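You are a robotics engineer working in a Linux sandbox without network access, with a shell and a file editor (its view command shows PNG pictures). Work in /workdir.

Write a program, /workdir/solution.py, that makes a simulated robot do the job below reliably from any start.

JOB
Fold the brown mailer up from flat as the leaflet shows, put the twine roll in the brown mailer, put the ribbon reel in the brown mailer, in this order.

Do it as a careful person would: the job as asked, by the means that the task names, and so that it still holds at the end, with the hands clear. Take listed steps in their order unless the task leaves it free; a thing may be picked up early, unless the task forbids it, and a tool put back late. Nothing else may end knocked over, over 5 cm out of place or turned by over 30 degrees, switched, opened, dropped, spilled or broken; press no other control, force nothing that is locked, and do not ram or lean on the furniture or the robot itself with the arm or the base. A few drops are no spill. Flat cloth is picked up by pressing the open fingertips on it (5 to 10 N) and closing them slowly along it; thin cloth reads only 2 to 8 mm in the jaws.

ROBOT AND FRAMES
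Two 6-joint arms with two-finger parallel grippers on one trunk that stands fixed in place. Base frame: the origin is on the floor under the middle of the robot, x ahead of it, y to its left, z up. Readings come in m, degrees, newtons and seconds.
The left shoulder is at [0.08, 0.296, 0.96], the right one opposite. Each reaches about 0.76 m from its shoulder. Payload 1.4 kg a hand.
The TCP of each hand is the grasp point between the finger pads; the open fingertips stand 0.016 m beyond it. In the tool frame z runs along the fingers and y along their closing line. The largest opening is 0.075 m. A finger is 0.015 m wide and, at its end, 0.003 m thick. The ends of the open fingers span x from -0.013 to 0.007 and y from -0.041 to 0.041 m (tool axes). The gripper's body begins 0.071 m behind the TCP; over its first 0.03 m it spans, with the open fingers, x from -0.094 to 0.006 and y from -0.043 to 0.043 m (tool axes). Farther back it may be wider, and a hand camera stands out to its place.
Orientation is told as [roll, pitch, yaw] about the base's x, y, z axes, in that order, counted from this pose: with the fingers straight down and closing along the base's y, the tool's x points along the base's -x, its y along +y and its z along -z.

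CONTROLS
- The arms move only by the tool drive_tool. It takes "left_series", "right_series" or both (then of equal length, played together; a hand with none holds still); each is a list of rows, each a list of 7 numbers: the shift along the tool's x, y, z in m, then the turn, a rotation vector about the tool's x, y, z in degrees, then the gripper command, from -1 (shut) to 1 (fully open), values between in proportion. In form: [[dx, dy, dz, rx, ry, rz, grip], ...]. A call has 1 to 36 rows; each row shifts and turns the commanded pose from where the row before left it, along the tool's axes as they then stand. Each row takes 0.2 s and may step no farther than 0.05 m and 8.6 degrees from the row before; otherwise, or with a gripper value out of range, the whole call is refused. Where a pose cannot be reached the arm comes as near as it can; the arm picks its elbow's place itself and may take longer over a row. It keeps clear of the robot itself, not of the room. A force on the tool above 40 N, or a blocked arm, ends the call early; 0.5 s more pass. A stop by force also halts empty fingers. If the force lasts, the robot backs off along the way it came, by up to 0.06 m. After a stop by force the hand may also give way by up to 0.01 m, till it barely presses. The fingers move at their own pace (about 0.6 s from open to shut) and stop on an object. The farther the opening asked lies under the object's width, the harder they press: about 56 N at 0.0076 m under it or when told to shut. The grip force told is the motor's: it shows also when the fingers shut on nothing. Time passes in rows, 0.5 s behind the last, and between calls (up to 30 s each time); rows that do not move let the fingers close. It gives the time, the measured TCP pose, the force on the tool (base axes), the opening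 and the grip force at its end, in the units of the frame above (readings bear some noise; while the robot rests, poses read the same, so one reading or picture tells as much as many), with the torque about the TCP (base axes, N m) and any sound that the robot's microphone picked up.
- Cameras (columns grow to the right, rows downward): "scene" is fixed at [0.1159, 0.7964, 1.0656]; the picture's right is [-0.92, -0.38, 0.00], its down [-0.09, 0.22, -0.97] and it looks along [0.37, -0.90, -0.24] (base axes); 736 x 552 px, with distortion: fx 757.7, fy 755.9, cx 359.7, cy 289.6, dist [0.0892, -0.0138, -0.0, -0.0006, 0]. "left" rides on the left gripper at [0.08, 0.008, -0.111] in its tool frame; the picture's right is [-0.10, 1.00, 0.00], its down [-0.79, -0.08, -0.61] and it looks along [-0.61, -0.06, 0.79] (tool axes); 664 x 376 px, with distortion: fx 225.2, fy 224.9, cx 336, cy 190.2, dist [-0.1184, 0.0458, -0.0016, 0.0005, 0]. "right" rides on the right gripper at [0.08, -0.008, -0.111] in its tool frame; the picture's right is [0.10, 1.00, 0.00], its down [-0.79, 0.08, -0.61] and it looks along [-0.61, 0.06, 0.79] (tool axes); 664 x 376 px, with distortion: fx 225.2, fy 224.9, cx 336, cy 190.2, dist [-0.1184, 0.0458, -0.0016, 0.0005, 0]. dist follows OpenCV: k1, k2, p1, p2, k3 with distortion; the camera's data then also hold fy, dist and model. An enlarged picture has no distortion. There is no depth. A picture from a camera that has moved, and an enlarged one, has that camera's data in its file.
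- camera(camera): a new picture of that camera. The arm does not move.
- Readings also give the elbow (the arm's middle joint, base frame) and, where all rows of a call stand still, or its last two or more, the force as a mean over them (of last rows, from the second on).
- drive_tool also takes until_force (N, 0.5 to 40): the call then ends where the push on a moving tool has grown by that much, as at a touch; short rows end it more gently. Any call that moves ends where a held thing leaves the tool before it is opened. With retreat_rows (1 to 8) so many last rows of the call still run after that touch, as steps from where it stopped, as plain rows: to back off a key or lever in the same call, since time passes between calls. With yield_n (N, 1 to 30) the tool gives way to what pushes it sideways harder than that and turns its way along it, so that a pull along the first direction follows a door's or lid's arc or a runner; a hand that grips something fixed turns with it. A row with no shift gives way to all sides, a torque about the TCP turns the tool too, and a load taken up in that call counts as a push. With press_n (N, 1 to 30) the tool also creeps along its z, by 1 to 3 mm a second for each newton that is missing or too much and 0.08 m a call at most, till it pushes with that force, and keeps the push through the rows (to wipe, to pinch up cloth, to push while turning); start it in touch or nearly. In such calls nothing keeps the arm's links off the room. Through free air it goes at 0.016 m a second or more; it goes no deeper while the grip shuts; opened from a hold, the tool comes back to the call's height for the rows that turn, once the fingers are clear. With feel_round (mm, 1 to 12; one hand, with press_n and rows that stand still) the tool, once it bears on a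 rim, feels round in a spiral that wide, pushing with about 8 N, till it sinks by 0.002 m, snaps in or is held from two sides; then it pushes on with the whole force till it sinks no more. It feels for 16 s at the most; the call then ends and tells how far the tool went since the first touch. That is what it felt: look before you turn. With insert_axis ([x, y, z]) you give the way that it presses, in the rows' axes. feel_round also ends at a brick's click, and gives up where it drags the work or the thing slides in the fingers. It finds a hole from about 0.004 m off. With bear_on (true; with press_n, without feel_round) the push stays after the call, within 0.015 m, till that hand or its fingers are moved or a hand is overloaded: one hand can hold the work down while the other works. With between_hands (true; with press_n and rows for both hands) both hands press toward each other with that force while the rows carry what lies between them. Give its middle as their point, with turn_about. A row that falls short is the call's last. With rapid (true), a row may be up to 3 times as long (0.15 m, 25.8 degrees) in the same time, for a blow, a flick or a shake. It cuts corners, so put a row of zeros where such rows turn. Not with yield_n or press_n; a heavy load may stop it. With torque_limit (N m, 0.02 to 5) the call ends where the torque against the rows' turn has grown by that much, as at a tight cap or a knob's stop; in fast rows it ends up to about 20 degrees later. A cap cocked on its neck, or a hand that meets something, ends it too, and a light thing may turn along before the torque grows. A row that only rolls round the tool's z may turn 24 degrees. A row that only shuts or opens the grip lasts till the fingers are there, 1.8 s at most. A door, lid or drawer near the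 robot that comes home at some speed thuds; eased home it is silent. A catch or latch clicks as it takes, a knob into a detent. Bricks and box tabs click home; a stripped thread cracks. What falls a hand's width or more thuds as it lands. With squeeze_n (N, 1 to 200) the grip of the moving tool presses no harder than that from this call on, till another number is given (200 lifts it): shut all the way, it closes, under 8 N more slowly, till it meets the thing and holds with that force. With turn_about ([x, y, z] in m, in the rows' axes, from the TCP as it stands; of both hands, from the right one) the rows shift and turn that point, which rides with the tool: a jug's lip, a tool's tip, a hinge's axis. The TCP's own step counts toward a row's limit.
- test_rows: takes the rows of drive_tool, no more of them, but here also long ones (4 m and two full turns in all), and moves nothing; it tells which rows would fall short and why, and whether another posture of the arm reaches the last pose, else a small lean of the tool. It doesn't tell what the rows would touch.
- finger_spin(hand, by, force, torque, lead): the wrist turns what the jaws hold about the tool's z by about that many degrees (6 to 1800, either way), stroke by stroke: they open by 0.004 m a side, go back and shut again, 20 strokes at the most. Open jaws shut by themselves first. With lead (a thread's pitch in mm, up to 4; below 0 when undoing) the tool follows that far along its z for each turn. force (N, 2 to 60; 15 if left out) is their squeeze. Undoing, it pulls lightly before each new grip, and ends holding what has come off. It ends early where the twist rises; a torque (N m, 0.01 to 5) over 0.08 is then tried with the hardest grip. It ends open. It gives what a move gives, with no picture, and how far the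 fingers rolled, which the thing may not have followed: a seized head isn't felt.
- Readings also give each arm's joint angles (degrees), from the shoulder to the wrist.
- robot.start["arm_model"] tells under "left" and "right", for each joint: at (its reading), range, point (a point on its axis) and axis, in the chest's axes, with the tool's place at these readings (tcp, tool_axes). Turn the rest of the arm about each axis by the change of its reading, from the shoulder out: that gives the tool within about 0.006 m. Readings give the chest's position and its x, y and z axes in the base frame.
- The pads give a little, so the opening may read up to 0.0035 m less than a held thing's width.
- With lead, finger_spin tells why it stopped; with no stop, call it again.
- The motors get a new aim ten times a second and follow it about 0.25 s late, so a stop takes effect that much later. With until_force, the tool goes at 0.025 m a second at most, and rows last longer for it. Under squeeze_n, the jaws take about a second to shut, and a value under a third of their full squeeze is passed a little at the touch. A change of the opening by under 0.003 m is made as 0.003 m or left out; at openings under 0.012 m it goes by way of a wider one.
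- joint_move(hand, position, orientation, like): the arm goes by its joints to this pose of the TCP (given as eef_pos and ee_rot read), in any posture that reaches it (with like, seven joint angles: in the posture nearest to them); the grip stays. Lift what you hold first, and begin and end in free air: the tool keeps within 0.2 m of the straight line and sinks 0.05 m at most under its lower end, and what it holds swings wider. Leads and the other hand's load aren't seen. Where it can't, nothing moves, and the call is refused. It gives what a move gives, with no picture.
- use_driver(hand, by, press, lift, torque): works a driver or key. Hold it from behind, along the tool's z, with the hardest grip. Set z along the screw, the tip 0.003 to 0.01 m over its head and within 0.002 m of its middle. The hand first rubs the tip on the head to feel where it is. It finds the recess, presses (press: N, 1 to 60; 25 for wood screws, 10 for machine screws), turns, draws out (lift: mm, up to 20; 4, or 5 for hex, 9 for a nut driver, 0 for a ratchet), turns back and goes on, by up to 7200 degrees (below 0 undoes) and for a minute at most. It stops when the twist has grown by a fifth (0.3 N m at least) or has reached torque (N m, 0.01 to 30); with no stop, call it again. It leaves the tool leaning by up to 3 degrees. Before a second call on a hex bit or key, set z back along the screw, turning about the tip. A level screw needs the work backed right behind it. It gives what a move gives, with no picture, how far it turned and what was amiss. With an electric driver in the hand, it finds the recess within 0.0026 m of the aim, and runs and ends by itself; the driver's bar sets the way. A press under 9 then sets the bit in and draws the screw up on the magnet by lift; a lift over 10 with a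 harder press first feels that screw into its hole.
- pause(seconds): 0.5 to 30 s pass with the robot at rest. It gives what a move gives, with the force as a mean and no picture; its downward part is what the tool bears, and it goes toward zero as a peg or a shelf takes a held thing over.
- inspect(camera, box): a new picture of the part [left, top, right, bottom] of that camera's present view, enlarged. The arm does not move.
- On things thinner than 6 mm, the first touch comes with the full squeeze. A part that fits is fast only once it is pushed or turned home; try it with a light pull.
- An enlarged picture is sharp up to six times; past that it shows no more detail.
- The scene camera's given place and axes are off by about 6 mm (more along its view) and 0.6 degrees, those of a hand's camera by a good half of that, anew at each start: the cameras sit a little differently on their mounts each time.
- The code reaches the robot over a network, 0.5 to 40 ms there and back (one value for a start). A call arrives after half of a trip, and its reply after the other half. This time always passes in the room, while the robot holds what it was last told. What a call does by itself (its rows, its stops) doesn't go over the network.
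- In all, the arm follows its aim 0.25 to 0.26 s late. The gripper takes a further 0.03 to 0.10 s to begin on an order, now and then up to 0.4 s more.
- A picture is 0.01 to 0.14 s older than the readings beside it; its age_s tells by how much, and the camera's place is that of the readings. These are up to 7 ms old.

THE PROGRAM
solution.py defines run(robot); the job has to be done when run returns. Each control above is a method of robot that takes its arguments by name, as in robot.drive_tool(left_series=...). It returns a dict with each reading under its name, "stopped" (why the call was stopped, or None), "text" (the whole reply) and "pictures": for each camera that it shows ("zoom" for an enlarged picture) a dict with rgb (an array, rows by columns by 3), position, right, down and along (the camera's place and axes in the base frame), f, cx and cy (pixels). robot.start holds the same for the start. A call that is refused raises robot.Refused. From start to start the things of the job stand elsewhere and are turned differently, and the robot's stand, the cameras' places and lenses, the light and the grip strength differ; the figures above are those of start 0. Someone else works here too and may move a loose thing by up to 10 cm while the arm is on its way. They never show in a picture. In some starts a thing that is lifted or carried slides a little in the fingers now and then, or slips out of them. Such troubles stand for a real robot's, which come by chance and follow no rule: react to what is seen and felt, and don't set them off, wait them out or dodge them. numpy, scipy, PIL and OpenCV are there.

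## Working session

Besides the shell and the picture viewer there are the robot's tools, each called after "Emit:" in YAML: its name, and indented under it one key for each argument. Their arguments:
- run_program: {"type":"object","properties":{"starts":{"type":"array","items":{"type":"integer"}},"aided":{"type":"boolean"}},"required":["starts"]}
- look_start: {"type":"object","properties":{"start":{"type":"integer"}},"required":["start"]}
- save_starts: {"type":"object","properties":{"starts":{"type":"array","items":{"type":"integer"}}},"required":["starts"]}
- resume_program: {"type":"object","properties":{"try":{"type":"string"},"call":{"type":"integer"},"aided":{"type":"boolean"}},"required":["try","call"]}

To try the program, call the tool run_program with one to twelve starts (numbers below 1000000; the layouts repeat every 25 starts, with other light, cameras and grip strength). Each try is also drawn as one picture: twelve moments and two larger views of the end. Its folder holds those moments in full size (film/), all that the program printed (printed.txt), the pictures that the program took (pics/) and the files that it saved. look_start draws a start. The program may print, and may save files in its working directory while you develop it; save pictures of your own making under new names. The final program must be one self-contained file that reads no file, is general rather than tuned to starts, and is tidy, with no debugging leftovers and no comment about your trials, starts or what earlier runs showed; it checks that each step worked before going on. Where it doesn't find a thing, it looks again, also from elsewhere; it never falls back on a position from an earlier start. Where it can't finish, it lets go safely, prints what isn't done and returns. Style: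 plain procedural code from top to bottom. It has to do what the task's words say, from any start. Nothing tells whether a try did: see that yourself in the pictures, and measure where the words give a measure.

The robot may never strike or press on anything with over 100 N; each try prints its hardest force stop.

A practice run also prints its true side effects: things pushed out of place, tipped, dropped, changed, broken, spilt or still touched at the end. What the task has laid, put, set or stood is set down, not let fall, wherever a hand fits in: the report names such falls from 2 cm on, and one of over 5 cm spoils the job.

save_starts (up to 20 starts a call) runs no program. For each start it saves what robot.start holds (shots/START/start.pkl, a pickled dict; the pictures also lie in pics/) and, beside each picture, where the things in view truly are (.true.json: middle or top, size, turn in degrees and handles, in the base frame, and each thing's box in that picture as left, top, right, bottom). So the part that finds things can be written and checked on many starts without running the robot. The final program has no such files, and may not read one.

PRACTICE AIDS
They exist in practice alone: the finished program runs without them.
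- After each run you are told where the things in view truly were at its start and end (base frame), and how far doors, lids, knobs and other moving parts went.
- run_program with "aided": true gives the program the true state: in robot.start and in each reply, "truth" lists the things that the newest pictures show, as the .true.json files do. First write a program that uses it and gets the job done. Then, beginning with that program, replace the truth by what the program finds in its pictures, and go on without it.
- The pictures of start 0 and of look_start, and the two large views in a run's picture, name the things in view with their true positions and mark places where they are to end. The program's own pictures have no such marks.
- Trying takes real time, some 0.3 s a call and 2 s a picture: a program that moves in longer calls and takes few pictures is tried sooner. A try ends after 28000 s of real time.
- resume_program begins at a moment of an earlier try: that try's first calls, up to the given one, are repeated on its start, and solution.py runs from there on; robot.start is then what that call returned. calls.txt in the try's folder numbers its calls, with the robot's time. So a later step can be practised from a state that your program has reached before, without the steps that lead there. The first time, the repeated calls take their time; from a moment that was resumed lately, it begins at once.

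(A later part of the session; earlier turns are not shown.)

Emit:
run_program:
  starts: [412,424,407,419,423,400,402,405,411,413,414,415]
  aided: true

```text
start 412: the program ran to its end; ended at 1144 s after 744 calls; force stops 0; side effects: none; picture: runs/085_start412/film.png
truly, at the start (base frame, m): brown mailer middle [0.514, 0.12, 0.741], turned 52.0 degrees; twine roll middle [0.568, 0.309, 0.759], turned -20.0 degrees; brown mailer inside top [0.511, 0.123, 0.743], turned 52.0 degrees; ribbon reel middle [0.563, -0.144, 0.75], turned 29.0 degrees; brown mailer tuck flap middle [0.334, 0.259, 0.741], turned to -0.0 degrees (shut 90.0, open 0.0); brown mailer right lid wing middle [0.45, 0.291, 0.741], turned to 0.0 degrees (shut 90.0, open 0.0); wooden tray middle [0.515, 0.595, 0.754], turned -90.0 degrees; brown mailer lid middle [0.392, 0.214, 0.741], turned to -0.0 degrees (shut 90.0, open 0.0)
truly, at the end (base frame, m): brown mailer middle [0.466, 0.001, 0.742], turned -96.0 degrees; twine roll middle [0.474, 0.036, 0.762], turned -22.0 degrees; brown mailer inside top [0.47, 0.001, 0.743], turned -96.0 degrees; ribbon reel middle [0.457, -0.024, 0.753], turned 27.0 degrees; brown mailer right lid wing middle [0.509, -0.1, 0.845], turned to -0.1 degrees (shut 90.0, open 0.0); brown mailer right wall top middle [0.458, -0.084, 0.794], turned to 93.6 degrees (shut 90.0, open 0.0); brown mailer left wall top middle [0.474, 0.086, 0.794], turned to 95.0 degrees (shut 90.0, open 0.0); brown mailer left lid wing middle [0.528, 0.092, 0.845], turned to 0.2 degrees (shut 90.0, open 0.0); brown mailer right outer wall middle [0.457, -0.087, 0.768], turned to 89.5 degrees (shut 90.0, open 0.0); brown mailer left outer wall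 middle [0.475, 0.089, 0.768], turned to 89.5 degrees (shut 90.0, open 0.0); brown mailer right inner wall middle [0.458, -0.08, 0.768], turned to 85.7 degrees (shut 90.0, open 0.0); brown mailer left inner wall middle [0.474, 0.082, 0.768], turned to 84.2 degrees (shut 90.0, open 0.0); brown mailer tuck flap middle [0.513, -0.004, 0.916], turned to 17.1 degrees (shut 90.0, open 0.0); brown mailer front wall middle [0.415, 0.006, 0.768], turned to 89.4 degrees (shut 90.0, open 0.0); wooden tray middle [0.515, 0.595, 0.754], turned -90.0 degrees; brown mailer lid middle [0.519, -0.004, 0.844], turned to -0.1 degrees (shut 90.0, open 0.0)
truly, parts that move: brown mailer tuck flap turns from 90 (shut) to 0 (open) degrees: -0 at the start, -0 to 42.9 on the way, 17.1 at the end; brown mailer right lid wing turns from 90 (shut) to 0 (open) degrees: 0 at the start, -0.1 to 0.3 on the way, -0.1 at the end; brown mailer lid turns from 90 (shut) to 0 (open) degrees: -0 at the start, -9.1 to 12 on the way, -0.1 at the end; brown mailer left lid wing turns from 90 (shut) to 0 (open) degrees: 0 at the start, 0 to 0.5 on the way, 0.2 at the end; brown mailer back wall turns from 90 (shut) to 0 (open) degrees: -0 at the start, -0.1 to 127.6 on the way, 89.4 at the end; brown mailer right back ear turns from 90 (shut) to 0 (open) degrees: 0 at the start, 0 to 137.3 on the way, 89.4 at the end; brown mailer left back ear turns from 90 (shut) to 0 (open) degrees: 0 at the start, 0 to 154.1 on the way, 89.4 at the end; brown mailer right outer wall turns from 90 (shut) to 0 (open) degrees: -0 at the start, -0.3 to 90.4 on the way, 89.5 at the end
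The mailer is folded, with the twine roll and the ribbon reel in it.

start 424: the program ran to its end; ended at 1225 s after 803 calls; force stops 0; side effects: none; picture: runs/085_start424/film.png
truly, at the start (base frame, m): brown mailer middle [0.401, 0.101, 0.741], turned -169.0 degrees; twine roll middle [0.308, 0.347, 0.759], turned 122.0 degrees; brown mailer inside top [0.401, 0.097, 0.743], turned -169.0 degrees; ribbon reel middle [0.501, -0.224, 0.75], turned -114.0 degrees; brown mailer front wall middle [0.386, 0.177, 0.741], turned to 0.0 degrees (shut 90.0, open 0.0); brown mailer right front ear middle [0.281, 0.156, 0.741], turned to -0.0 degrees (shut 90.0, open 0.0); brown mailer right outer wall middle [0.288, 0.08, 0.741], turned to -0.0 degrees (shut 90.0, open 0.0); brown mailer right wall top middle [0.258, 0.074, 0.741], turned to -0.0 degrees (shut 90.0, open 0.0); brown mailer left front ear middle [0.492, 0.196, 0.741], turned to -0.0 degrees (shut 90.0, open 0.0); brown mailer right lid wing middle [0.335, -0.069, 0.741], turned to 0.0 degrees (shut 90.0, open 0.0); brown mailer right inner wall middle [0.23, 0.069, 0.741], turned to -0.0 degrees (shut 90.0, open 0.0); brown mailer right back ear middle [0.31, 0.006, 0.741], turned to 0.0 degrees (shut 90.0, open 0.0); brown mailer back wall middle [0.415, 0.024, 0.741], turned to -0.0 degrees (shut 90.0, open 0.0); brown mailer left outer wall middle [0.514, 0.122, 0.741], turned to -0.0 degrees (shut 90.0, open 0.0); brown mailer left wall top middle [0.543, 0.128, 0.741], turned to -0.0 degrees (shut 90.0, open 0.0); brown mailer lid middle [0.43, -0.051, 0.741], turned to -0.0 degrees (shut 90.0, open 0.0)
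truly, at the end (base frame, m): brown mailer middle [0.45, 0.026, 0.742], turned -91.0 degrees; twine roll middle [0.459, 0.061, 0.762], turned 121.0 degrees; brown mailer inside top [0.454, 0.025, 0.743], turned -91.0 degrees; ribbon reel middle [0.441, 0.001, 0.753], turned -128.0 degrees; brown mailer left lid wing middle [0.505, 0.12, 0.845], turned to 0.1 degrees (shut 90.0, open 0.0); brown mailer left wall top middle [0.452, 0.111, 0.794], turned to 95.0 degrees (shut 90.0, open 0.0); brown mailer left outer wall middle [0.452, 0.114, 0.768], turned to 89.5 degrees (shut 90.0, open 0.0); brown mailer left inner wall middle [0.452, 0.107, 0.768], turned to 84.2 degrees (shut 90.0, open 0.0); brown mailer right lid wing middle [0.5, -0.072, 0.845], turned to -0.6 degrees (shut 90.0, open 0.0); brown mailer left back ear middle [0.481, 0.11, 0.767], turned to 89.4 degrees (shut 90.0, open 0.0); brown mailer right wall top middle [0.448, -0.06, 0.794], turned to 93.7 degrees (shut 90.0, open 0.0); brown mailer right outer wall middle [0.448, -0.063, 0.768], turned to 89.5 degrees (shut 90.0, open 0.0); brown mailer tuck flap middle [0.499, 0.024, 0.917], turned to 12.3 degrees (shut 90.0, open 0.0); wooden tray middle [0.415, 0.595, 0.754], turned -90.0 degrees; brown mailer right inner wall middle [0.448, -0.056, 0.768], turned to 85.6 degrees (shut 90.0, open 0.0); brown mailer front wall middle [0.398, 0.027, 0.768], turned to 89.5 degrees (shut 90.0, open 0.0)
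truly, parts that move: brown mailer front wall turns from 90 (shut) to 0 (open) degrees: 0 at the start, 0 to 146.9 on the way, 89.5 at the end; brown mailer right front ear turns from 90 (shut) to 0 (open) degrees: -0 at the start, -28.1 to 152.6 on the way, 89.4 at the end; brown mailer right outer wall turns from 90 (shut) to 0 (open) degrees: -0 at the start, -0.3 to 90.4 on the way, 89.5 at the end; brown mailer right wall top turns from 90 (shut) to 0 (open) degrees: -0 at the start, -0 to 99.2 on the way, 93.7 at the end; brown mailer left front ear turns from 90 (shut) to 0 (open) degrees: -0 at the start, -28.1 to 157 on the way, 89.4 at the end; brown mailer right lid wing turns from 90 (shut) to 0 (open) degrees: 0 at the start, -0.7 to 0.5 on the way, -0.6 at the end; brown mailer right inner wall turns from 90 (shut) to 0 (open) degrees: -0 at the start, -0.1 to 110 on the way, 85.6 at the end; brown mailer right back ear turns from 90 (shut) to 0 (open) degrees: 0 at the start, 0 to 142.8 on the way, 89.4 at the end
The mailer is folded, with the twine roll and the ribbon reel in it.

start 407: the program ran to its end; ended at 1147 s after 725 calls; force stops 0; side effects: none; picture: runs/085_start407/film.png
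truly, at the start (base frame, m): brown mailer middle [0.471, -0.063, 0.741], turned -99.0 degrees; twine roll middle [0.587, 0.18, 0.759], turned -6.0 degrees; brown mailer inside top [0.475, -0.064, 0.743], turned -99.0 degrees; ribbon reel middle [0.513, -0.317, 0.75], turned -73.0 degrees; brown mailer right front ear middle [0.379, -0.158, 0.741], turned to -0.0 degrees (shut 90.0, open 0.0); brown mailer right inner wall middle [0.444, -0.235, 0.741], turned to -0.0 degrees (shut 90.0, open 0.0); brown mailer right wall top middle [0.449, -0.207, 0.741], turned to -0.0 degrees (shut 90.0, open 0.0); brown mailer right outer wall middle [0.453, -0.177, 0.741], turned to -0.0 degrees (shut 90.0, open 0.0); brown mailer front wall middle [0.394, -0.052, 0.741], turned to 0.0 degrees (shut 90.0, open 0.0); brown mailer right back ear middle [0.53, -0.181, 0.741], turned to 0.0 degrees (shut 90.0, open 0.0); wooden tray middle [0.565, 0.495, 0.754], turned -90.0 degrees; brown mailer back wall middle [0.548, -0.076, 0.741], turned to -0.0 degrees (shut 90.0, open 0.0); brown mailer right lid wing middle [0.61, -0.182, 0.741], turned to 0.0 degrees (shut 90.0, open 0.0); brown mailer left front ear middle [0.412, 0.054, 0.741], turned to -0.0 degrees (shut 90.0, open 0.0); brown mailer left outer wall middle [0.489, 0.05, 0.741], turned to -0.0 degrees (shut 90.0, open 0.0); brown mailer lid middle [0.624, -0.087, 0.741], turned to -0.0 degrees (shut 90.0, open 0.0)
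truly, at the end (base frame, m): brown mailer middle [0.478, -0.009, 0.741], turned -94.0 degrees; twine roll middle [0.491, 0.025, 0.762], turned -9.0 degrees; brown mailer inside top [0.482, -0.009, 0.743], turned -94.0 degrees; ribbon reel middle [0.467, -0.034, 0.753], turned -76.0 degrees; brown mailer right lid wing middle [0.523, -0.109, 0.845], turned to 0.0 degrees (shut 90.0, open 0.0); brown mailer right wall top middle [0.471, -0.094, 0.794], turned to 93.3 degrees (shut 90.0, open 0.0); brown mailer right outer wall middle [0.471, -0.097, 0.768], turned to 89.5 degrees (shut 90.0, open 0.0); brown mailer right inner wall middle [0.472, -0.09, 0.768], turned to 85.9 degrees (shut 90.0, open 0.0); brown mailer left wall top middle [0.485, 0.076, 0.794], turned to 94.9 degrees (shut 90.0, open 0.0); brown mailer left lid wing middle [0.538, 0.083, 0.845], turned to -0.6 degrees (shut 90.0, open 0.0); brown mailer left outer wall middle [0.485, 0.08, 0.768], turned to 89.5 degrees (shut 90.0, open 0.0); brown mailer left inner wall middle [0.484, 0.072, 0.768], turned to 84.4 degrees (shut 90.0, open 0.0); wooden tray middle [0.565, 0.495, 0.754], turned -90.0 degrees; brown mailer left back ear middle [0.514, 0.074, 0.767], turned to 89.4 degrees (shut 90.0, open 0.0); brown mailer tuck flap middle [0.525, -0.012, 0.916], turned to 16.6 degrees (shut 90.0, open 0.0); brown mailer front wall middle [0.426, -0.005, 0.768], turned to 89.4 degrees (shut 90.0, open 0.0)
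truly, parts that move: brown mailer right front ear turns from 90 (shut) to 0 (open) degrees: -0 at the start, -27.9 to 153.3 on the way, 89.4 at the end; brown mailer right inner wall turns from 90 (shut) to 0 (open) degrees: -0 at the start, -0.1 to 109.4 on the way, 85.9 at the end; brown mailer right wall top turns from 90 (shut) to 0 (open) degrees: -0 at the start, -0 to 98.1 on the way, 93.3 at the end; brown mailer right outer wall turns from 90 (shut) to 0 (open) degrees: -0 at the start, -0.2 to 90.4 on the way, 89.5 at the end; brown mailer front wall turns from 90 (shut) to 0 (open) degrees: 0 at the start, 0 to 146.6 on the way, 89.4 at the end; brown mailer right back ear turns from 90 (shut) to 0 (open) degrees: 0 at the start, 0 to 146.6 on the way, 89.4 at the end; brown mailer back wall turns from 90 (shut) to 0 (open) degrees: -0 at the start, -0.2 to 128.2 on the way, 89.4 at the end; brown mailer right lid wing turns from 90 (shut) to 0 (open) degrees: 0 at the start, 0 to 0.2 on the way, 0 at the end
The mailer is folded, with the twine roll and the ribbon reel in it.

start 419: the program ran to its end; ended at 1153 s after 751 calls; force stops 0; side effects: none; picture: runs/085_start419/film.png
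truly, at the start (base frame, m): brown mailer middle [0.387, 0.114, 0.741], turned 49.0 degrees; twine roll middle [0.401, 0.378, 0.759], turned 59.0 degrees; brown mailer inside top [0.384, 0.116, 0.743], turned 49.0 degrees; ribbon reel middle [0.398, -0.122, 0.75], turned -21.0 degrees; brown mailer left inner wall middle [0.273, -0.017, 0.741], turned to -0.0 degrees (shut 90.0, open 0.0); brown mailer left wall top middle [0.292, 0.005, 0.741], turned to -0.0 degrees (shut 90.0, open 0.0); brown mailer left outer wall middle [0.311, 0.027, 0.741], turned to -0.0 degrees (shut 90.0, open 0.0); brown mailer left back ear middle [0.259, 0.083, 0.741], turned to 0.0 degrees (shut 90.0, open 0.0); brown mailer left front ear middle [0.374, -0.017, 0.741], turned to -0.0 degrees (shut 90.0, open 0.0); brown mailer left lid wing middle [0.207, 0.143, 0.741], turned to 0.0 degrees (shut 90.0, open 0.0); brown mailer back wall middle [0.328, 0.165, 0.741], turned to -0.0 degrees (shut 90.0, open 0.0); brown mailer front wall middle [0.445, 0.063, 0.741], turned to 0.0 degrees (shut 90.0, open 0.0); wooden tray middle [0.465, 0.595, 0.754], turned -90.0 degrees; brown mailer lid middle [0.271, 0.215, 0.741], turned to -0.0 degrees (shut 90.0, open 0.0); brown mailer tuck flap middle [0.216, 0.263, 0.741], turned to -0.0 degrees (shut 90.0, open 0.0); brown mailer right outer wall middle [0.463, 0.2, 0.741], turned to -0.0 degrees (shut 90.0, open 0.0)
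truly, at the end (base frame, m): brown mailer middle [0.46, 0.005, 0.742], turned -92.0 degrees; twine roll middle [0.468, 0.04, 0.762], turned 55.0 degrees; brown mailer inside top [0.464, 0.005, 0.743], turned -92.0 degrees; ribbon reel middle [0.453, -0.021, 0.753], turned -24.0 degrees; brown mailer right lid wing middle [0.509, -0.093, 0.845], turned to 0.0 degrees (shut 90.0, open 0.0); brown mailer left lid wing middle [0.516, 0.099, 0.845], turned to 0.2 degrees (shut 90.0, open 0.0); brown mailer left wall top middle [0.463, 0.09, 0.794], turned to 95.0 degrees (shut 90.0, open 0.0); brown mailer right wall top middle [0.457, -0.08, 0.794], turned to 93.4 degrees (shut 90.0, open 0.0); brown mailer left outer wall middle [0.463, 0.093, 0.768], turned to 89.5 degrees (shut 90.0, open 0.0); brown mailer right outer wall middle [0.457, -0.083, 0.768], turned to 89.5 degrees (shut 90.0, open 0.0); brown mailer left inner wall middle [0.463, 0.086, 0.768], turned to 84.2 degrees (shut 90.0, open 0.0); brown mailer right inner wall middle [0.457, -0.076, 0.768], turned to 85.8 degrees (shut 90.0, open 0.0); wooden tray middle [0.465, 0.595, 0.754], turned -90.0 degrees; brown mailer tuck flap middle [0.507, 0.003, 0.916], turned to 17.9 degrees (shut 90.0, open 0.0); brown mailer front wall middle [0.408, 0.007, 0.768], turned to 89.6 degrees (shut 90.0, open 0.0); brown mailer lid middle [0.513, 0.003, 0.844], turned to -0.2 degrees (shut 90.0, open 0.0)
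truly, parts that move: brown mailer left inner wall turns from 90 (shut) to 0 (open) degrees: -0 at the start, -0.4 to 110.2 on the way, 84.2 at the end; brown mailer left wall top turns from 90 (shut) to 0 (open) degrees: -0 at the start, -0 to 98.8 on the way, 95 at the end; brown mailer left outer wall turns from 90 (shut) to 0 (open) degrees: -0 at the start, -0.3 to 90.5 on the way, 89.5 at the end; brown mailer left back ear turns from 90 (shut) to 0 (open) degrees: 0 at the start, 0 to 153 on the way, 89.4 at the end; brown mailer left front ear turns from 90 (shut) to 0 (open) degrees: -0 at the start, -25.1 to 153.9 on the way, 89.4 at the end; brown mailer left lid wing turns from 90 (shut) to 0 (open) degrees: 0 at the start, 0 to 0.4 on the way, 0.2 at the end; brown mailer back wall turns from 90 (shut) to 0 (open) degrees: -0 at the start, -0.1 to 129.7 on the way, 89.5 at the end; brown mailer front wall turns from 90 (shut) to 0 (open) degrees: 0 at the start, 0 to 145.2 on the way, 89.6 at the end
The mailer is folded, with the twine roll and the ribbon reel in it.

start 423: the program ran to its end; ended at 1197 s after 773 calls; force stops 0; side effects: none; picture: runs/085_start423/film.png
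truly, at the start (base frame, m): brown mailer middle [0.423, -0.119, 0.741], turned 13.0 degrees; twine roll middle [0.405, 0.261, 0.759], turned 16.0 degrees; brown mailer inside top [0.422, -0.115, 0.743], turned 13.0 degrees; ribbon reel middle [0.296, -0.317, 0.75], turned -56.0 degrees; brown mailer left front ear middle [0.335, -0.217, 0.741], turned to -0.0 degrees (shut 90.0, open 0.0); brown mailer left lid wing middle [0.295, 0.012, 0.741], turned to 0.0 degrees (shut 90.0, open 0.0); brown mailer left wall top middle [0.281, -0.15, 0.741], turned to -0.0 degrees (shut 90.0, open 0.0); brown mailer left inner wall middle [0.253, -0.156, 0.741], turned to -0.0 degrees (shut 90.0, open 0.0); brown mailer left outer wall middle [0.31, -0.144, 0.741], turned to -0.0 degrees (shut 90.0, open 0.0); brown mailer tuck flap middle [0.373, 0.103, 0.741], turned to -0.0 degrees (shut 90.0, open 0.0); brown mailer lid middle [0.389, 0.032, 0.741], turned to -0.0 degrees (shut 90.0, open 0.0); brown mailer left back ear middle [0.301, -0.067, 0.741], turned to 0.0 degrees (shut 90.0, open 0.0); brown mailer front wall middle [0.44, -0.194, 0.741], turned to 0.0 degrees (shut 90.0, open 0.0); brown mailer back wall middle [0.406, -0.042, 0.741], turned to -0.0 degrees (shut 90.0, open 0.0); brown mailer right lid wing middle [0.483, 0.054, 0.741], turned to 0.0 degrees (shut 90.0, open 0.0); brown mailer right front ear middle [0.544, -0.17, 0.741], turned to -0.0 degrees (shut 90.0, open 0.0)
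truly, at the end (base frame, m): brown mailer middle [0.446, -0.027, 0.741], turned -95.0 degrees; twine roll middle [0.457, 0.009, 0.762], turned 13.0 degrees; brown mailer inside top [0.45, -0.027, 0.743], turned -95.0 degrees; ribbon reel middle [0.437, -0.05, 0.753], turned -58.0 degrees; brown mailer right lid wing middle [0.491, -0.127, 0.845], turned to -0.5 degrees (shut 90.0, open 0.0); wooden tray middle [0.415, 0.495, 0.754], turned -90.0 degrees; brown mailer right wall top middle [0.439, -0.112, 0.794], turned to 93.2 degrees (shut 90.0, open 0.0); brown mailer right outer wall middle [0.439, -0.115, 0.768], turned to 89.5 degrees (shut 90.0, open 0.0); brown mailer right inner wall middle [0.439, -0.108, 0.768], turned to 86.1 degrees (shut 90.0, open 0.0); brown mailer left lid wing middle [0.506, 0.064, 0.845], turned to 0.2 degrees (shut 90.0, open 0.0); brown mailer tuck flap middle [0.494, -0.031, 0.916], turned to 16.3 degrees (shut 90.0, open 0.0); brown mailer left wall top middle [0.453, 0.058, 0.794], turned to 95.0 degrees (shut 90.0, open 0.0); brown mailer left outer wall middle [0.453, 0.061, 0.768], turned to 89.5 degrees (shut 90.0, open 0.0); brown mailer left inner wall middle [0.452, 0.054, 0.768], turned to 84.2 degrees (shut 90.0, open 0.0); brown mailer lid middle [0.499, -0.031, 0.844], turned to -0.5 degrees (shut 90.0, open 0.0); brown mailer front wall middle [0.394, -0.023, 0.768], turned to 89.4 degrees (shut 90.0, open 0.0)
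truly, parts that move: brown mailer left front ear turns from 90 (shut) to 0 (open) degrees: -0 at the start, -28.9 to 157.5 on the way, 89.4 at the end; brown mailer left lid wing turns from 90 (shut) to 0 (open) degrees: 0 at the start, 0 to 0.4 on the way, 0.2 at the end; brown mailer left wall top turns from 90 (shut) to 0 (open) degrees: -0 at the start, -0 to 98.2 on the way, 95 at the end; brown mailer left inner wall turns from 90 (shut) to 0 (open) degrees: -0 at the start, -0.4 to 110.2 on the way, 84.2 at the end; brown mailer left outer wall turns from 90 (shut) to 0 (open) degrees: -0 at the start, -0.3 to 90.5 on the way, 89.5 at the end; brown mailer tuck flap turns from 90 (shut) to 0 (open) degrees: -0 at the start, -0 to 23.3 on the way, 16.3 at the end; brown mailer lid turns from 90 (shut) to 0 (open) degrees: -0 at the start, -9.9 to 11.6 on the way, -0.5 at the end; brown mailer left back ear turns from 90 (shut) to 0 (open) degrees: 0 at the start, 0 to 140.7 on the way, 89.4 at the end
The mailer is folded, with the twine roll and the ribbon reel in it.

start 400: the program ran to its end; ended at 1191 s after 767 calls; force stops 0; side effects: none; picture: runs/085_start400/film.png
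truly, at the start (base frame, m): brown mailer middle [0.504, 0.139, 0.741], turned 169.0 degrees; twine roll middle [0.394, 0.313, 0.759], turned -74.0 degrees; brown mailer inside top [0.503, 0.135, 0.743], turned 169.0 degrees; ribbon reel middle [0.471, -0.162, 0.75], turned -115.0 degrees; brown mailer right inner wall middle [0.333, 0.172, 0.741], turned to -0.0 degrees (shut 90.0, open 0.0); brown mailer right wall top middle [0.362, 0.166, 0.741], turned to -0.0 degrees (shut 90.0, open 0.0); brown mailer right front ear middle [0.413, 0.235, 0.741], turned to -0.0 degrees (shut 90.0, open 0.0); brown mailer right outer wall middle [0.391, 0.161, 0.741], turned to -0.0 degrees (shut 90.0, open 0.0); brown mailer right back ear middle [0.385, 0.084, 0.741], turned to 0.0 degrees (shut 90.0, open 0.0); brown mailer front wall middle [0.519, 0.216, 0.741], turned to 0.0 degrees (shut 90.0, open 0.0); brown mailer right lid wing middle [0.381, 0.005, 0.741], turned to 0.0 degrees (shut 90.0, open 0.0); brown mailer back wall middle [0.49, 0.063, 0.741], turned to -0.0 degrees (shut 90.0, open 0.0); brown mailer lid middle [0.475, -0.012, 0.741], turned to -0.0 degrees (shut 90.0, open 0.0); brown mailer left front ear middle [0.624, 0.195, 0.741], turned to -0.0 degrees (shut 90.0, open 0.0); brown mailer left outer wall middle [0.617, 0.118, 0.741], turned to -0.0 degrees (shut 90.0, open 0.0); brown mailer left back ear middle [0.595, 0.044, 0.741], turned to 0.0 degrees (shut 90.0, open 0.0)
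truly, at the end (base frame, m): brown mailer middle [0.464, -0.012, 0.741], turned -95.0 degrees; twine roll middle [0.468, 0.021, 0.762], turned -76.0 degrees; brown mailer inside top [0.468, -0.013, 0.743], turned -95.0 degrees; ribbon reel middle [0.455, -0.041, 0.753], turned -117.0 degrees; brown mailer right lid wing middle [0.509, -0.113, 0.845], turned to 0.2 degrees (shut 90.0, open 0.0); brown mailer right wall top middle [0.457, -0.097, 0.794], turned to 93.6 degrees (shut 90.0, open 0.0); brown mailer right outer wall middle [0.457, -0.101, 0.768], turned to 89.5 degrees (shut 90.0, open 0.0); brown mailer left lid wing middle [0.525, 0.079, 0.845], turned to -0.4 degrees (shut 90.0, open 0.0); brown mailer left wall top middle [0.472, 0.072, 0.794], turned to 94.9 degrees (shut 90.0, open 0.0); brown mailer right inner wall middle [0.457, -0.094, 0.768], turned to 85.7 degrees (shut 90.0, open 0.0); brown mailer left outer wall middle [0.472, 0.076, 0.768], turned to 89.5 degrees (shut 90.0, open 0.0); brown mailer left inner wall middle [0.471, 0.069, 0.768], turned to 84.3 degrees (shut 90.0, open 0.0); brown mailer tuck flap middle [0.512, -0.016, 0.916], turned to 16.6 degrees (shut 90.0, open 0.0); brown mailer lid middle [0.517, -0.017, 0.844], turned to -0.2 degrees (shut 90.0, open 0.0); brown mailer front wall middle [0.413, -0.008, 0.768], turned to 89.3 degrees (shut 90.0, open 0.0); wooden tray middle [0.515, 0.595, 0.754], turned -90.0 degrees
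truly, parts that move: brown mailer right inner wall turns from 90 (shut) to 0 (open) degrees: -0 at the start, -0 to 109.9 on the way, 85.7 at the end; brown mailer right wall top turns from 90 (shut) to 0 (open) degrees: -0 at the start, -0 to 96.9 on the way, 93.6 at the end; brown mailer right front ear turns from 90 (shut) to 0 (open) degrees: -0 at the start, -27.9 to 156 on the way, 89.4 at the end; brown mailer right outer wall turns from 90 (shut) to 0 (open) degrees: -0 at the start, -0.3 to 90.4 on the way, 89.5 at the end; brown mailer right back ear turns from 90 (shut) to 0 (open) degrees: 0 at the start, 0 to 139.8 on the way, 89.4 at the end; brown mailer front wall turns from 90 (shut) to 0 (open) degrees: 0 at the start, 0 to 146.7 on the way, 89.3 at the end; brown mailer right lid wing turns from 90 (shut) to 0 (open) degrees: 0 at the start, 0 to 0.5 on the way, 0.2 at the end; brown mailer back wall turns from 90 (shut) to 0 (open) degrees: -0 at the start, -0.1 to 126.6 on the way, 89.3 at the end
The mailer is folded, with the twine roll and the ribbon reel in it.

start 402: the program ran to its end; ended at 1117 s after 727 calls; force stops 0; side effects: none; picture: runs/085_start402/film.png
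truly, at the start (base frame, m): brown mailer middle [0.472, -0.096, 0.741], turned -18.0 degrees; twine roll middle [0.355, 0.208, 0.759], turned -156.0 degrees; brown mailer inside top [0.473, -0.092, 0.743], turned -18.0 degrees; ribbon reel middle [0.337, -0.369, 0.75], turned -27.0 degrees; brown mailer left inner wall middle [0.307, -0.042, 0.741], turned to -0.0 degrees (shut 90.0, open 0.0); brown mailer left wall top middle [0.334, -0.051, 0.741], turned to -0.0 degrees (shut 90.0, open 0.0); brown mailer left back ear middle [0.394, 0.01, 0.741], turned to 0.0 degrees (shut 90.0, open 0.0); brown mailer left outer wall middle [0.363, -0.06, 0.741], turned to -0.0 degrees (shut 90.0, open 0.0); brown mailer front wall middle [0.448, -0.17, 0.741], turned to 0.0 degrees (shut 90.0, open 0.0); brown mailer left front ear middle [0.346, -0.136, 0.741], turned to -0.0 degrees (shut 90.0, open 0.0); brown mailer left lid wing middle [0.429, 0.081, 0.741], turned to 0.0 degrees (shut 90.0, open 0.0); brown mailer right front ear middle [0.55, -0.202, 0.741], turned to -0.0 degrees (shut 90.0, open 0.0); brown mailer back wall middle [0.496, -0.022, 0.741], turned to -0.0 degrees (shut 90.0, open 0.0); brown mailer lid middle [0.52, 0.051, 0.741], turned to -0.0 degrees (shut 90.0, open 0.0); brown mailer right outer wall middle [0.581, -0.132, 0.741], turned to -0.0 degrees (shut 90.0, open 0.0); brown mailer right wall top middle [0.61, -0.141, 0.741], turned to -0.0 degrees (shut 90.0, open 0.0)
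truly, at the end (base frame, m): brown mailer middle [0.445, -0.023, 0.742], turned -91.0 degrees; twine roll middle [0.46, 0.009, 0.762], turned -158.0 degrees; brown mailer inside top [0.449, -0.023, 0.743], turned -91.0 degrees; ribbon reel middle [0.436, -0.047, 0.753], turned -27.0 degrees; wooden tray middle [0.415, 0.445, 0.754], turned -90.0 degrees; brown mailer right lid wing middle [0.496, -0.12, 0.845], turned to -1.2 degrees (shut 90.0, open 0.0); brown mailer right wall top middle [0.444, -0.109, 0.794], turned to 93.4 degrees (shut 90.0, open 0.0); brown mailer right outer wall middle [0.443, -0.112, 0.768], turned to 89.5 degrees (shut 90.0, open 0.0); brown mailer right inner wall middle [0.444, -0.105, 0.768], turned to 85.9 degrees (shut 90.0, open 0.0); brown mailer right back ear middle [0.473, -0.109, 0.767], turned to 89.4 degrees (shut 90.0, open 0.0); brown mailer left lid wing middle [0.498, 0.072, 0.845], turned to 0.2 degrees (shut 90.0, open 0.0); brown mailer left wall top middle [0.446, 0.062, 0.794], turned to 95.0 degrees (shut 90.0, open 0.0); brown mailer tuck flap middle [0.492, -0.024, 0.916], turned to 16.8 degrees (shut 90.0, open 0.0); brown mailer left outer wall middle [0.446, 0.065, 0.768], turned to 89.5 degrees (shut 90.0, open 0.0); brown mailer left inner wall middle [0.446, 0.058, 0.768], turned to 84.2 degrees (shut 90.0, open 0.0); brown mailer lid middle [0.497, -0.024, 0.844], turned to -1.2 degrees (shut 90.0, open 0.0)
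truly, parts that move: brown mailer left inner wall turns from 90 (shut) to 0 (open) degrees: -0 at the start, -0 to 110.5 on the way, 84.2 at the end; brown mailer left wall top turns from 90 (shut) to 0 (open) degrees: -0 at the start, -0.8 to 98.9 on the way, 95 at the end; brown mailer left back ear turns from 90 (shut) to 0 (open) degrees: 0 at the start, 0 to 144 on the way, 89.4 at the end; brown mailer left outer wall turns from 90 (shut) to 0 (open) degrees: -0 at the start, -0.3 to 90.5 on the way, 89.5 at the end; brown mailer front wall turns from 90 (shut) to 0 (open) degrees: 0 at the start, 0 to 144.3 on the way, 89.6 at the end; brown mailer left front ear turns from 90 (shut) to 0 (open) degrees: -0 at the start, -22.6 to 154.6 on the way, 89.4 at the end; brown mailer left lid wing turns from 90 (shut) to 0 (open) degrees: 0 at the start, 0 to 0.3 on the way, 0.2 at the end; brown mailer right front ear turns from 90 (shut) to 0 (open) degrees: -0 at the start, -22.6 to 152.6 on the way, 89.4 at the end
The mailer is folded, with the twine roll and the ribbon reel in it.

start 405: the program ran to its end; ended at 1136 s after 738 calls; force stops 0; side effects: none; picture: runs/085_start405/film.png
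truly, at the start (base frame, m): brown mailer middle [0.379, -0.084, 0.741], turned -137.0 degrees; twine roll middle [0.454, 0.185, 0.759], turned -13.0 degrees; brown mailer inside top [0.382, -0.087, 0.743], turned -137.0 degrees; ribbon reel middle [0.385, -0.376, 0.75], turned 34.0 degrees; brown mailer front wall middle [0.326, -0.027, 0.741], turned to 0.0 degrees (shut 90.0, open 0.0); brown mailer right front ear middle [0.248, -0.102, 0.741], turned to -0.0 degrees (shut 90.0, open 0.0); brown mailer left front ear middle [0.404, 0.045, 0.741], turned to -0.0 degrees (shut 90.0, open 0.0); brown mailer right outer wall middle [0.295, -0.163, 0.741], turned to -0.0 degrees (shut 90.0, open 0.0); brown mailer left outer wall middle [0.463, -0.005, 0.741], turned to -0.0 degrees (shut 90.0, open 0.0); brown mailer right wall top middle [0.273, -0.183, 0.741], turned to -0.0 degrees (shut 90.0, open 0.0); brown mailer left wall top middle [0.484, 0.015, 0.741], turned to -0.0 degrees (shut 90.0, open 0.0); brown mailer back wall middle [0.432, -0.141, 0.741], turned to -0.0 degrees (shut 90.0, open 0.0); brown mailer right inner wall middle [0.252, -0.203, 0.741], turned to 0.0 degrees (shut 90.0, open 0.0); brown mailer left inner wall middle [0.505, 0.035, 0.741], turned to -0.0 degrees (shut 90.0, open 0.0); brown mailer right back ear middle [0.353, -0.213, 0.741], turned to 0.0 degrees (shut 90.0, open 0.0); brown mailer left back ear middle [0.509, -0.066, 0.741], turned to 0.0 degrees (shut 90.0, open 0.0)
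truly, at the end (base frame, m): brown mailer middle [0.459, -0.014, 0.741], turned -90.0 degrees; twine roll middle [0.465, 0.022, 0.762], turned -14.0 degrees; brown mailer inside top [0.463, -0.014, 0.743], turned -90.0 degrees; ribbon reel middle [0.452, -0.041, 0.753], turned 32.0 degrees; wooden tray middle [0.415, 0.445, 0.754], turned -90.0 degrees; brown mailer right lid wing middle [0.512, -0.11, 0.845], turned to 0.1 degrees (shut 90.0, open 0.0); brown mailer right wall top middle [0.459, -0.099, 0.794], turned to 93.4 degrees (shut 90.0, open 0.0); brown mailer left lid wing middle [0.511, 0.083, 0.845], turned to 0.2 degrees (shut 90.0, open 0.0); brown mailer right outer wall middle [0.459, -0.102, 0.768], turned to 89.5 degrees (shut 90.0, open 0.0); brown mailer right inner wall middle [0.459, -0.095, 0.768], turned to 85.8 degrees (shut 90.0, open 0.0); brown mailer left wall top middle [0.459, 0.072, 0.794], turned to 94.8 degrees (shut 90.0, open 0.0); brown mailer right back ear middle [0.489, -0.099, 0.767], turned to 89.4 degrees (shut 90.0, open 0.0); brown mailer left outer wall middle [0.459, 0.075, 0.768], turned to 89.5 degrees (shut 90.0, open 0.0); brown mailer left inner wall middle [0.459, 0.068, 0.768], turned to 84.4 degrees (shut 90.0, open 0.0); brown mailer tuck flap middle [0.507, -0.014, 0.917], turned to 12.8 degrees (shut 90.0, open 0.0); brown mailer front wall middle [0.407, -0.014, 0.768], turned to 89.6 degrees (shut 90.0, open 0.0)
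truly, parts that move: brown mailer front wall turns from 90 (shut) to 0 (open) degrees: 0 at the start, 0 to 146.8 on the way, 89.6 at the end; brown mailer right front ear turns from 90 (shut) to 0 (open) degrees: -0 at the start, -27.9 to 158.6 on the way, 89.4 at the end; brown mailer left front ear turns from 90 (shut) to 0 (open) degrees: -0 at the start, -27.9 to 150 on the way, 89.4 at the end; brown mailer right outer wall turns from 90 (shut) to 0 (open) degrees: -0 at the start, -0.3 to 90.4 on the way, 89.5 at the end; brown mailer left outer wall turns from 90 (shut) to 0 (open) degrees: -0 at the start, -0.3 to 90.5 on the way, 89.5 at the end; brown mailer right wall top turns from 90 (shut) to 0 (open) degrees: -0 at the start, -0.1 to 98.5 on the way, 93.4 at the end; brown mailer left wall top turns from 90 (shut) to 0 (open) degrees: -0 at the start, -0.1 to 99.5 on the way, 94.8 at the end; brown mailer back wall turns from 90 (shut) to 0 (open) degrees: -0 at the start, -0.1 to 124.9 on the way, 89.5 at the end
The mailer is folded, with the twine roll and the ribbon reel in it.

start 411: the program ran to its end; ended at 1167 s after 756 calls; force stops 0; side effects: none; picture: runs/085_start411/film.png
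truly, at the start (base frame, m): brown mailer middle [0.358, -0.084, 0.741], turned -109.0 degrees; twine roll middle [0.346, 0.263, 0.759], turned -31.0 degrees; brown mailer inside top [0.362, -0.085, 0.743], turned -109.0 degrees; ribbon reel middle [0.344, -0.329, 0.75], turned -43.0 degrees; brown mailer left front ear middle [0.32, 0.042, 0.741], turned to -0.0 degrees (shut 90.0, open 0.0); brown mailer right inner wall middle [0.302, -0.248, 0.741], turned to -0.0 degrees (shut 90.0, open 0.0); brown mailer right wall top middle [0.311, -0.221, 0.741], turned to -0.0 degrees (shut 90.0, open 0.0); brown mailer right back ear middle [0.396, -0.21, 0.741], turned to 0.0 degrees (shut 90.0, open 0.0); brown mailer front wall middle [0.284, -0.059, 0.741], turned to 0.0 degrees (shut 90.0, open 0.0); brown mailer right outer wall middle [0.321, -0.193, 0.741], turned to -0.0 degrees (shut 90.0, open 0.0); brown mailer left outer wall middle [0.395, 0.025, 0.741], turned to -0.0 degrees (shut 90.0, open 0.0); brown mailer right lid wing middle [0.474, -0.225, 0.741], turned to 0.0 degrees (shut 90.0, open 0.0); brown mailer left wall top middle [0.404, 0.053, 0.741], turned to -0.0 degrees (shut 90.0, open 0.0); brown mailer left inner wall middle [0.414, 0.081, 0.741], turned to -0.0 degrees (shut 90.0, open 0.0); brown mailer right front ear middle [0.251, -0.161, 0.741], turned to -0.0 degrees (shut 90.0, open 0.0); brown mailer back wall middle [0.432, -0.109, 0.741], turned to -0.0 degrees (shut 90.0, open 0.0)
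truly, at the end (base frame, m): brown mailer middle [0.456, -0.03, 0.741], turned -89.0 degrees; twine roll middle [0.465, 0.009, 0.762], turned -30.0 degrees; brown mailer inside top [0.46, -0.03, 0.743], turned -89.0 degrees; ribbon reel middle [0.449, -0.056, 0.753], turned -41.0 degrees; wooden tray middle [0.415, 0.495, 0.754], turned -90.0 degrees; brown mailer right lid wing middle [0.511, -0.125, 0.845], turned to 0.1 degrees (shut 90.0, open 0.0); brown mailer right wall top middle [0.458, -0.115, 0.794], turned to 93.1 degrees (shut 90.0, open 0.0); brown mailer right outer wall middle [0.458, -0.119, 0.768], turned to 89.5 degrees (shut 90.0, open 0.0); brown mailer right inner wall middle [0.458, -0.111, 0.768], turned to 86.1 degrees (shut 90.0, open 0.0); brown mailer right back ear middle [0.488, -0.114, 0.767], turned to 89.4 degrees (shut 90.0, open 0.0); brown mailer left lid wing middle [0.506, 0.067, 0.845], turned to 0.3 degrees (shut 90.0, open 0.0); brown mailer left wall top middle [0.454, 0.055, 0.794], turned to 94.7 degrees (shut 90.0, open 0.0); brown mailer tuck flap middle [0.504, -0.029, 0.917], turned to 12.5 degrees (shut 90.0, open 0.0); brown mailer left outer wall middle [0.454, 0.058, 0.768], turned to 89.5 degrees (shut 90.0, open 0.0); brown mailer left inner wall middle [0.455, 0.051, 0.768], turned to 84.5 degrees (shut 90.0, open 0.0); brown mailer front wall middle [0.405, -0.031, 0.768], turned to 89.5 degrees (shut 90.0, open 0.0)
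truly, parts that move: brown mailer left front ear turns from 90 (shut) to 0 (open) degrees: -0 at the start, -24.4 to 150.8 on the way, 89.4 at the end; brown mailer right inner wall turns from 90 (shut) to 0 (open) degrees: -0 at the start, -0.4 to 112.8 on the way, 86.1 at the end; brown mailer right wall top turns from 90 (shut) to 0 (open) degrees: -0 at the start, -0.5 to 98.1 on the way, 93.1 at the end; brown mailer right back ear turns from 90 (shut) to 0 (open) degrees: 0 at the start, 0 to 144.6 on the way, 89.4 at the end; brown mailer front wall turns from 90 (shut) to 0 (open) degrees: 0 at the start, 0 to 145 on the way, 89.5 at the end; brown mailer right outer wall turns from 90 (shut) to 0 (open) degrees: -0 at the start, -0.3 to 90.5 on the way, 89.5 at the end; brown mailer left outer wall turns from 90 (shut) to 0 (open) degrees: -0 at the start, -0.2 to 90.4 on the way, 89.5 at the end; brown mailer right lid wing turns from 90 (shut) to 0 (open) degrees: 0 at the start, 0 to 0.2 on the way, 0.1 at the end
The mailer is folded, with the twine roll and the ribbon reel in it.

start 413: the program ran to its end; ended at 1134 s after 739 calls; force stops 0; side effects: none; picture: runs/085_start413/film.png
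truly, at the start (base frame, m): brown mailer middle [0.419, 0.014, 0.741], turned -22.0 degrees; twine roll middle [0.48, 0.331, 0.759], turned 38.0 degrees; brown mailer inside top [0.42, 0.017, 0.743], turned -22.0 degrees; ribbon reel middle [0.32, -0.25, 0.75], turned -41.0 degrees; brown mailer front wall middle [0.389, -0.058, 0.741], turned to 0.0 degrees (shut 90.0, open 0.0); brown mailer left front ear middle [0.29, -0.017, 0.741], turned to -0.0 degrees (shut 90.0, open 0.0); wooden tray middle [0.465, 0.595, 0.754], turned -90.0 degrees; brown mailer left outer wall middle [0.312, 0.057, 0.741], turned to -0.0 degrees (shut 90.0, open 0.0); brown mailer right front ear middle [0.489, -0.098, 0.741], turned to -0.0 degrees (shut 90.0, open 0.0); brown mailer left wall top middle [0.285, 0.069, 0.741], turned to -0.0 degrees (shut 90.0, open 0.0); brown mailer left inner wall middle [0.258, 0.08, 0.741], turned to -0.0 degrees (shut 90.0, open 0.0); brown mailer right outer wall middle [0.525, -0.03, 0.741], turned to -0.0 degrees (shut 90.0, open 0.0); brown mailer back wall middle [0.448, 0.086, 0.741], turned to -0.0 degrees (shut 90.0, open 0.0); brown mailer left back ear middle [0.348, 0.125, 0.741], turned to 0.0 degrees (shut 90.0, open 0.0); brown mailer right wall top middle [0.553, -0.041, 0.741], turned to -0.0 degrees (shut 90.0, open 0.0); brown mailer right inner wall middle [0.58, -0.052, 0.741], turned to -0.0 degrees (shut 90.0, open 0.0)
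truly, at the end (base frame, m): brown mailer middle [0.454, 0.018, 0.742], turned -93.0 degrees; twine roll middle [0.466, 0.052, 0.762], turned 35.0 degrees; brown mailer inside top [0.458, 0.018, 0.743], turned -93.0 degrees; ribbon reel middle [0.443, -0.007, 0.753], turned -45.0 degrees; brown mailer left lid wing middle [0.516, 0.111, 0.845], turned to 0.3 degrees (shut 90.0, open 0.0); brown mailer left wall top middle [0.459, 0.103, 0.794], turned to 94.9 degrees (shut 90.0, open 0.0); brown mailer left outer wall middle [0.459, 0.107, 0.768], turned to 89.5 degrees (shut 90.0, open 0.0); brown mailer right lid wing middle [0.506, -0.081, 0.845], turned to -0.2 degrees (shut 90.0, open 0.0); brown mailer left inner wall middle [0.458, 0.1, 0.768], turned to 84.2 degrees (shut 90.0, open 0.0); brown mailer right wall top middle [0.45, -0.067, 0.794], turned to 93.7 degrees (shut 90.0, open 0.0); brown mailer left back ear middle [0.488, 0.102, 0.767], turned to 89.4 degrees (shut 90.0, open 0.0); brown mailer right outer wall middle [0.449, -0.07, 0.768], turned to 89.5 degrees (shut 90.0, open 0.0); brown mailer right inner wall middle [0.45, -0.063, 0.768], turned to 85.5 degrees (shut 90.0, open 0.0); brown mailer tuck flap middle [0.513, 0.015, 0.916], turned to 15.1 degrees (shut 90.0, open 0.0); wooden tray middle [0.465, 0.595, 0.754], turned -90.0 degrees; brown mailer front wall middle [0.402, 0.021, 0.768], turned to 89.4 degrees (shut 90.0, open 0.0)
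truly, parts that move: brown mailer front wall turns from 90 (shut) to 0 (open) degrees: 0 at the start, 0 to 145.1 on the way, 89.4 at the end; brown mailer left front ear turns from 90 (shut) to 0 (open) degrees: -0 at the start, -24.6 to 154.5 on the way, 89.4 at the end; brown mailer left outer wall turns from 90 (shut) to 0 (open) degrees: -0 at the start, -0.3 to 90.5 on the way, 89.5 at the end; brown mailer right front ear turns from 90 (shut) to 0 (open) degrees: -0 at the start, -24.6 to 157.1 on the way, 89.4 at the end; brown mailer left wall top turns from 90 (shut) to 0 (open) degrees: -0 at the start, -0.4 to 99.2 on the way, 94.9 at the end; brown mailer left inner wall turns from 90 (shut) to 0 (open) degrees: -0 at the start, -0.5 to 110.1 on the way, 84.2 at the end; brown mailer right outer wall turns from 90 (shut) to 0 (open) degrees: -0 at the start, -0.3 to 90.4 on the way, 89.5 at the end; brown mailer back wall turns from 90 (shut) to 0 (open) degrees: -0 at the start, -0.1 to 131.2 on the way, 90.2 at the end
The mailer is folded, with the twine roll and the ribbon reel in it.

start 414: the program ran to its end; ended at 1183 s after 764 calls; force stops 0; side effects: none; picture: runs/085_start414/film.png
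truly, at the start (base frame, m): brown mailer middle [0.449, 0.096, 0.741], turned -106.0 degrees; twine roll middle [0.406, 0.307, 0.759], turned 156.0 degrees; brown mailer inside top [0.453, 0.095, 0.743], turned -106.0 degrees; ribbon reel middle [0.534, -0.111, 0.75], turned -5.0 degrees; brown mailer left front ear middle [0.405, 0.221, 0.741], turned to -0.0 degrees (shut 90.0, open 0.0); brown mailer left outer wall middle [0.481, 0.207, 0.741], turned to -0.0 degrees (shut 90.0, open 0.0); brown mailer front wall middle [0.374, 0.118, 0.741], turned to 0.0 degrees (shut 90.0, open 0.0); brown mailer left wall top middle [0.489, 0.235, 0.741], turned to -0.0 degrees (shut 90.0, open 0.0); brown mailer left inner wall middle [0.497, 0.263, 0.741], turned to -0.0 degrees (shut 90.0, open 0.0); brown mailer left back ear middle [0.552, 0.178, 0.741], turned to 0.0 degrees (shut 90.0, open 0.0); brown mailer back wall middle [0.524, 0.075, 0.741], turned to -0.0 degrees (shut 90.0, open 0.0); brown mailer right front ear middle [0.346, 0.015, 0.741], turned to -0.0 degrees (shut 90.0, open 0.0); brown mailer right outer wall middle [0.417, -0.014, 0.741], turned to -0.0 degrees (shut 90.0, open 0.0); brown mailer left lid wing middle [0.625, 0.146, 0.741], turned to 0.0 degrees (shut 90.0, open 0.0); brown mailer right wall top middle [0.409, -0.043, 0.741], turned to -0.0 degrees (shut 90.0, open 0.0); brown mailer lid middle [0.597, 0.053, 0.741], turned to -0.0 degrees (shut 90.0, open 0.0)
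truly, at the end (base frame, m): brown mailer middle [0.458, 0.02, 0.742], turned -94.0 degrees; twine roll middle [0.469, 0.055, 0.762], turned 152.0 degrees; brown mailer inside top [0.462, 0.02, 0.743], turned -94.0 degrees; ribbon reel middle [0.453, -0.004, 0.753], turned -10.0 degrees; brown mailer left lid wing middle [0.517, 0.112, 0.845], turned to 0.2 degrees (shut 90.0, open 0.0); brown mailer left wall top middle [0.465, 0.105, 0.794], turned to 95.0 degrees (shut 90.0, open 0.0); brown mailer right lid wing middle [0.503, -0.08, 0.845], turned to 0.3 degrees (shut 90.0, open 0.0); brown mailer left outer wall middle [0.465, 0.108, 0.768], turned to 89.5 degrees (shut 90.0, open 0.0); brown mailer left inner wall middle [0.464, 0.101, 0.768], turned to 84.2 degrees (shut 90.0, open 0.0); brown mailer right wall top middle [0.452, -0.065, 0.794], turned to 93.4 degrees (shut 90.0, open 0.0); brown mailer right outer wall middle [0.452, -0.068, 0.768], turned to 89.5 degrees (shut 90.0, open 0.0); brown mailer right inner wall middle [0.452, -0.061, 0.768], turned to 85.9 degrees (shut 90.0, open 0.0); brown mailer tuck flap middle [0.506, 0.017, 0.917], turned to 13.6 degrees (shut 90.0, open 0.0); brown mailer front wall middle [0.407, 0.024, 0.768], turned to 89.6 degrees (shut 90.0, open 0.0); brown mailer lid middle [0.51, 0.016, 0.844], turned to -0.1 degrees (shut 90.0, open 0.0); wooden tray middle [0.515, 0.595, 0.754], turned -90.0 degrees
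truly, parts that move: brown mailer left front ear turns from 90 (shut) to 0 (open) degrees: -0 at the start, -32.1 to 154.1 on the way, 89.4 at the end; brown mailer left outer wall turns from 90 (shut) to 0 (open) degrees: -0 at the start, -0.2 to 90.5 on the way, 89.5 at the end; brown mailer front wall turns from 90 (shut) to 0 (open) degrees: 0 at the start, 0 to 147.6 on the way, 89.6 at the end; brown mailer left wall top turns from 90 (shut) to 0 (open) degrees: -0 at the start, -0.5 to 99.6 on the way, 95 at the end; brown mailer left inner wall turns from 90 (shut) to 0 (open) degrees: -0 at the start, -0.1 to 110.8 on the way, 84.2 at the end; brown mailer left back ear turns from 90 (shut) to 0 (open) degrees: 0 at the start, 0 to 146 on the way, 89.4 at the end; brown mailer back wall turns from 90 (shut) to 0 (open) degrees: -0 at the start, -0.1 to 127.8 on the way, 89.6 at the end; brown mailer right front ear turns from 90 (shut) to 0 (open) degrees: -0 at the start, -32.1 to 152.9 on the way, 89.4 at the end
The mailer is folded, with the twine roll and the ribbon reel in it.

start 415: the program ran to its end; ended at 1171 s after 770 calls; force stops 0; side effects: none; picture: runs/085_start415/film.png
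truly, at the start (base frame, m): brown mailer middle [0.435, -0.091, 0.741], turned -114.0 degrees; twine roll middle [0.579, 0.197, 0.759], turned -14.0 degrees; brown mailer inside top [0.438, -0.093, 0.743], turned -114.0 degrees; ribbon reel middle [0.467, -0.339, 0.75], turned 168.0 degrees; wooden tray middle [0.465, 0.495, 0.754], turned -90.0 degrees; brown mailer right inner wall middle [0.363, -0.249, 0.741], turned to -0.0 degrees (shut 90.0, open 0.0); brown mailer right wall top middle [0.375, -0.223, 0.741], turned to -0.0 degrees (shut 90.0, open 0.0); brown mailer right outer wall middle [0.387, -0.196, 0.741], turned to -0.0 degrees (shut 90.0, open 0.0); brown mailer right front ear middle [0.32, -0.157, 0.741], turned to -0.0 degrees (shut 90.0, open 0.0)
truly, at the end (base frame, m): brown mailer middle [0.451, -0.019, 0.742], turned -92.0 degrees; twine roll middle [0.458, 0.023, 0.762], turned -16.0 degrees; brown mailer inside top [0.455, -0.019, 0.743], turned -92.0 degrees; ribbon reel middle [0.445, -0.042, 0.753], turned 159.0 degrees; brown mailer right lid wing middle [0.504, -0.117, 0.845], turned to 0.3 degrees (shut 90.0, open 0.0); wooden tray middle [0.465, 0.495, 0.754], turned -90.0 degrees; brown mailer right wall top middle [0.448, -0.104, 0.794], turned to 93.6 degrees (shut 90.0, open 0.0); brown mailer right outer wall middle [0.448, -0.107, 0.768], turned to 89.5 degrees (shut 90.0, open 0.0); brown mailer right inner wall middle [0.448, -0.1, 0.768], turned to 85.6 degrees (shut 90.0, open 0.0); brown mailer left lid wing middle [0.51, 0.075, 0.845], turned to 0.0 degrees (shut 90.0, open 0.0); brown mailer left wall top middle [0.454, 0.066, 0.794], turned to 95.0 degrees (shut 90.0, open 0.0); brown mailer left outer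 wall middle [0.454, 0.07, 0.768], turned to 89.5 degrees (shut 90.0, open 0.0); brown mailer left inner wall middle [0.454, 0.063, 0.768], turned to 84.2 degrees (shut 90.0, open 0.0); brown mailer tuck flap middle [0.507, -0.021, 0.917], turned to 14.0 degrees (shut 90.0, open 0.0); brown mailer lid middle [0.507, -0.021, 0.844], turned to -4.2 degrees (shut 90.0, open 0.0); brown mailer front wall middle [0.399, -0.017, 0.768], turned to 89.6 degrees (shut 90.0, open 0.0)
truly, parts that move: brown mailer right inner wall turns from 90 (shut) to 0 (open) degrees: -0 at the start, -0 to 109.5 on the way, 85.6 at the end; brown mailer right wall top turns from 90 (shut) to 0 (open) degrees: -0 at the start, -0 to 99.1 on the way, 93.6 at the end; brown mailer right outer wall turns from 90 (shut) to 0 (open) degrees: -0 at the start, -0.3 to 90.4 on the way, 89.5 at the end; brown mailer right front ear turns from 90 (shut) to 0 (open) degrees: -0 at the start, -24.7 to 156.7 on the way, 89.4 at the end; brown mailer left front ear turns from 90 (shut) to 0 (open) degrees: -0 at the start, -24.7 to 151.4 on the way, 89.4 at the end; brown mailer left inner wall turns from 90 (shut) to 0 (open) degrees: -0 at the start, -1.1 to 110.4 on the way, 84.2 at the end; brown mailer left wall top turns from 90 (shut) to 0 (open) degrees: -0 at the start, -0 to 99.5 on the way, 95 at the end; brown mailer left outer wall turns from 90 (shut) to 0 (open) degrees: -0 at the start, -0.3 to 90.5 on the way, 89.5 at the end
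The mailer is folded, with the twine roll and the ribbon reel in it.
```

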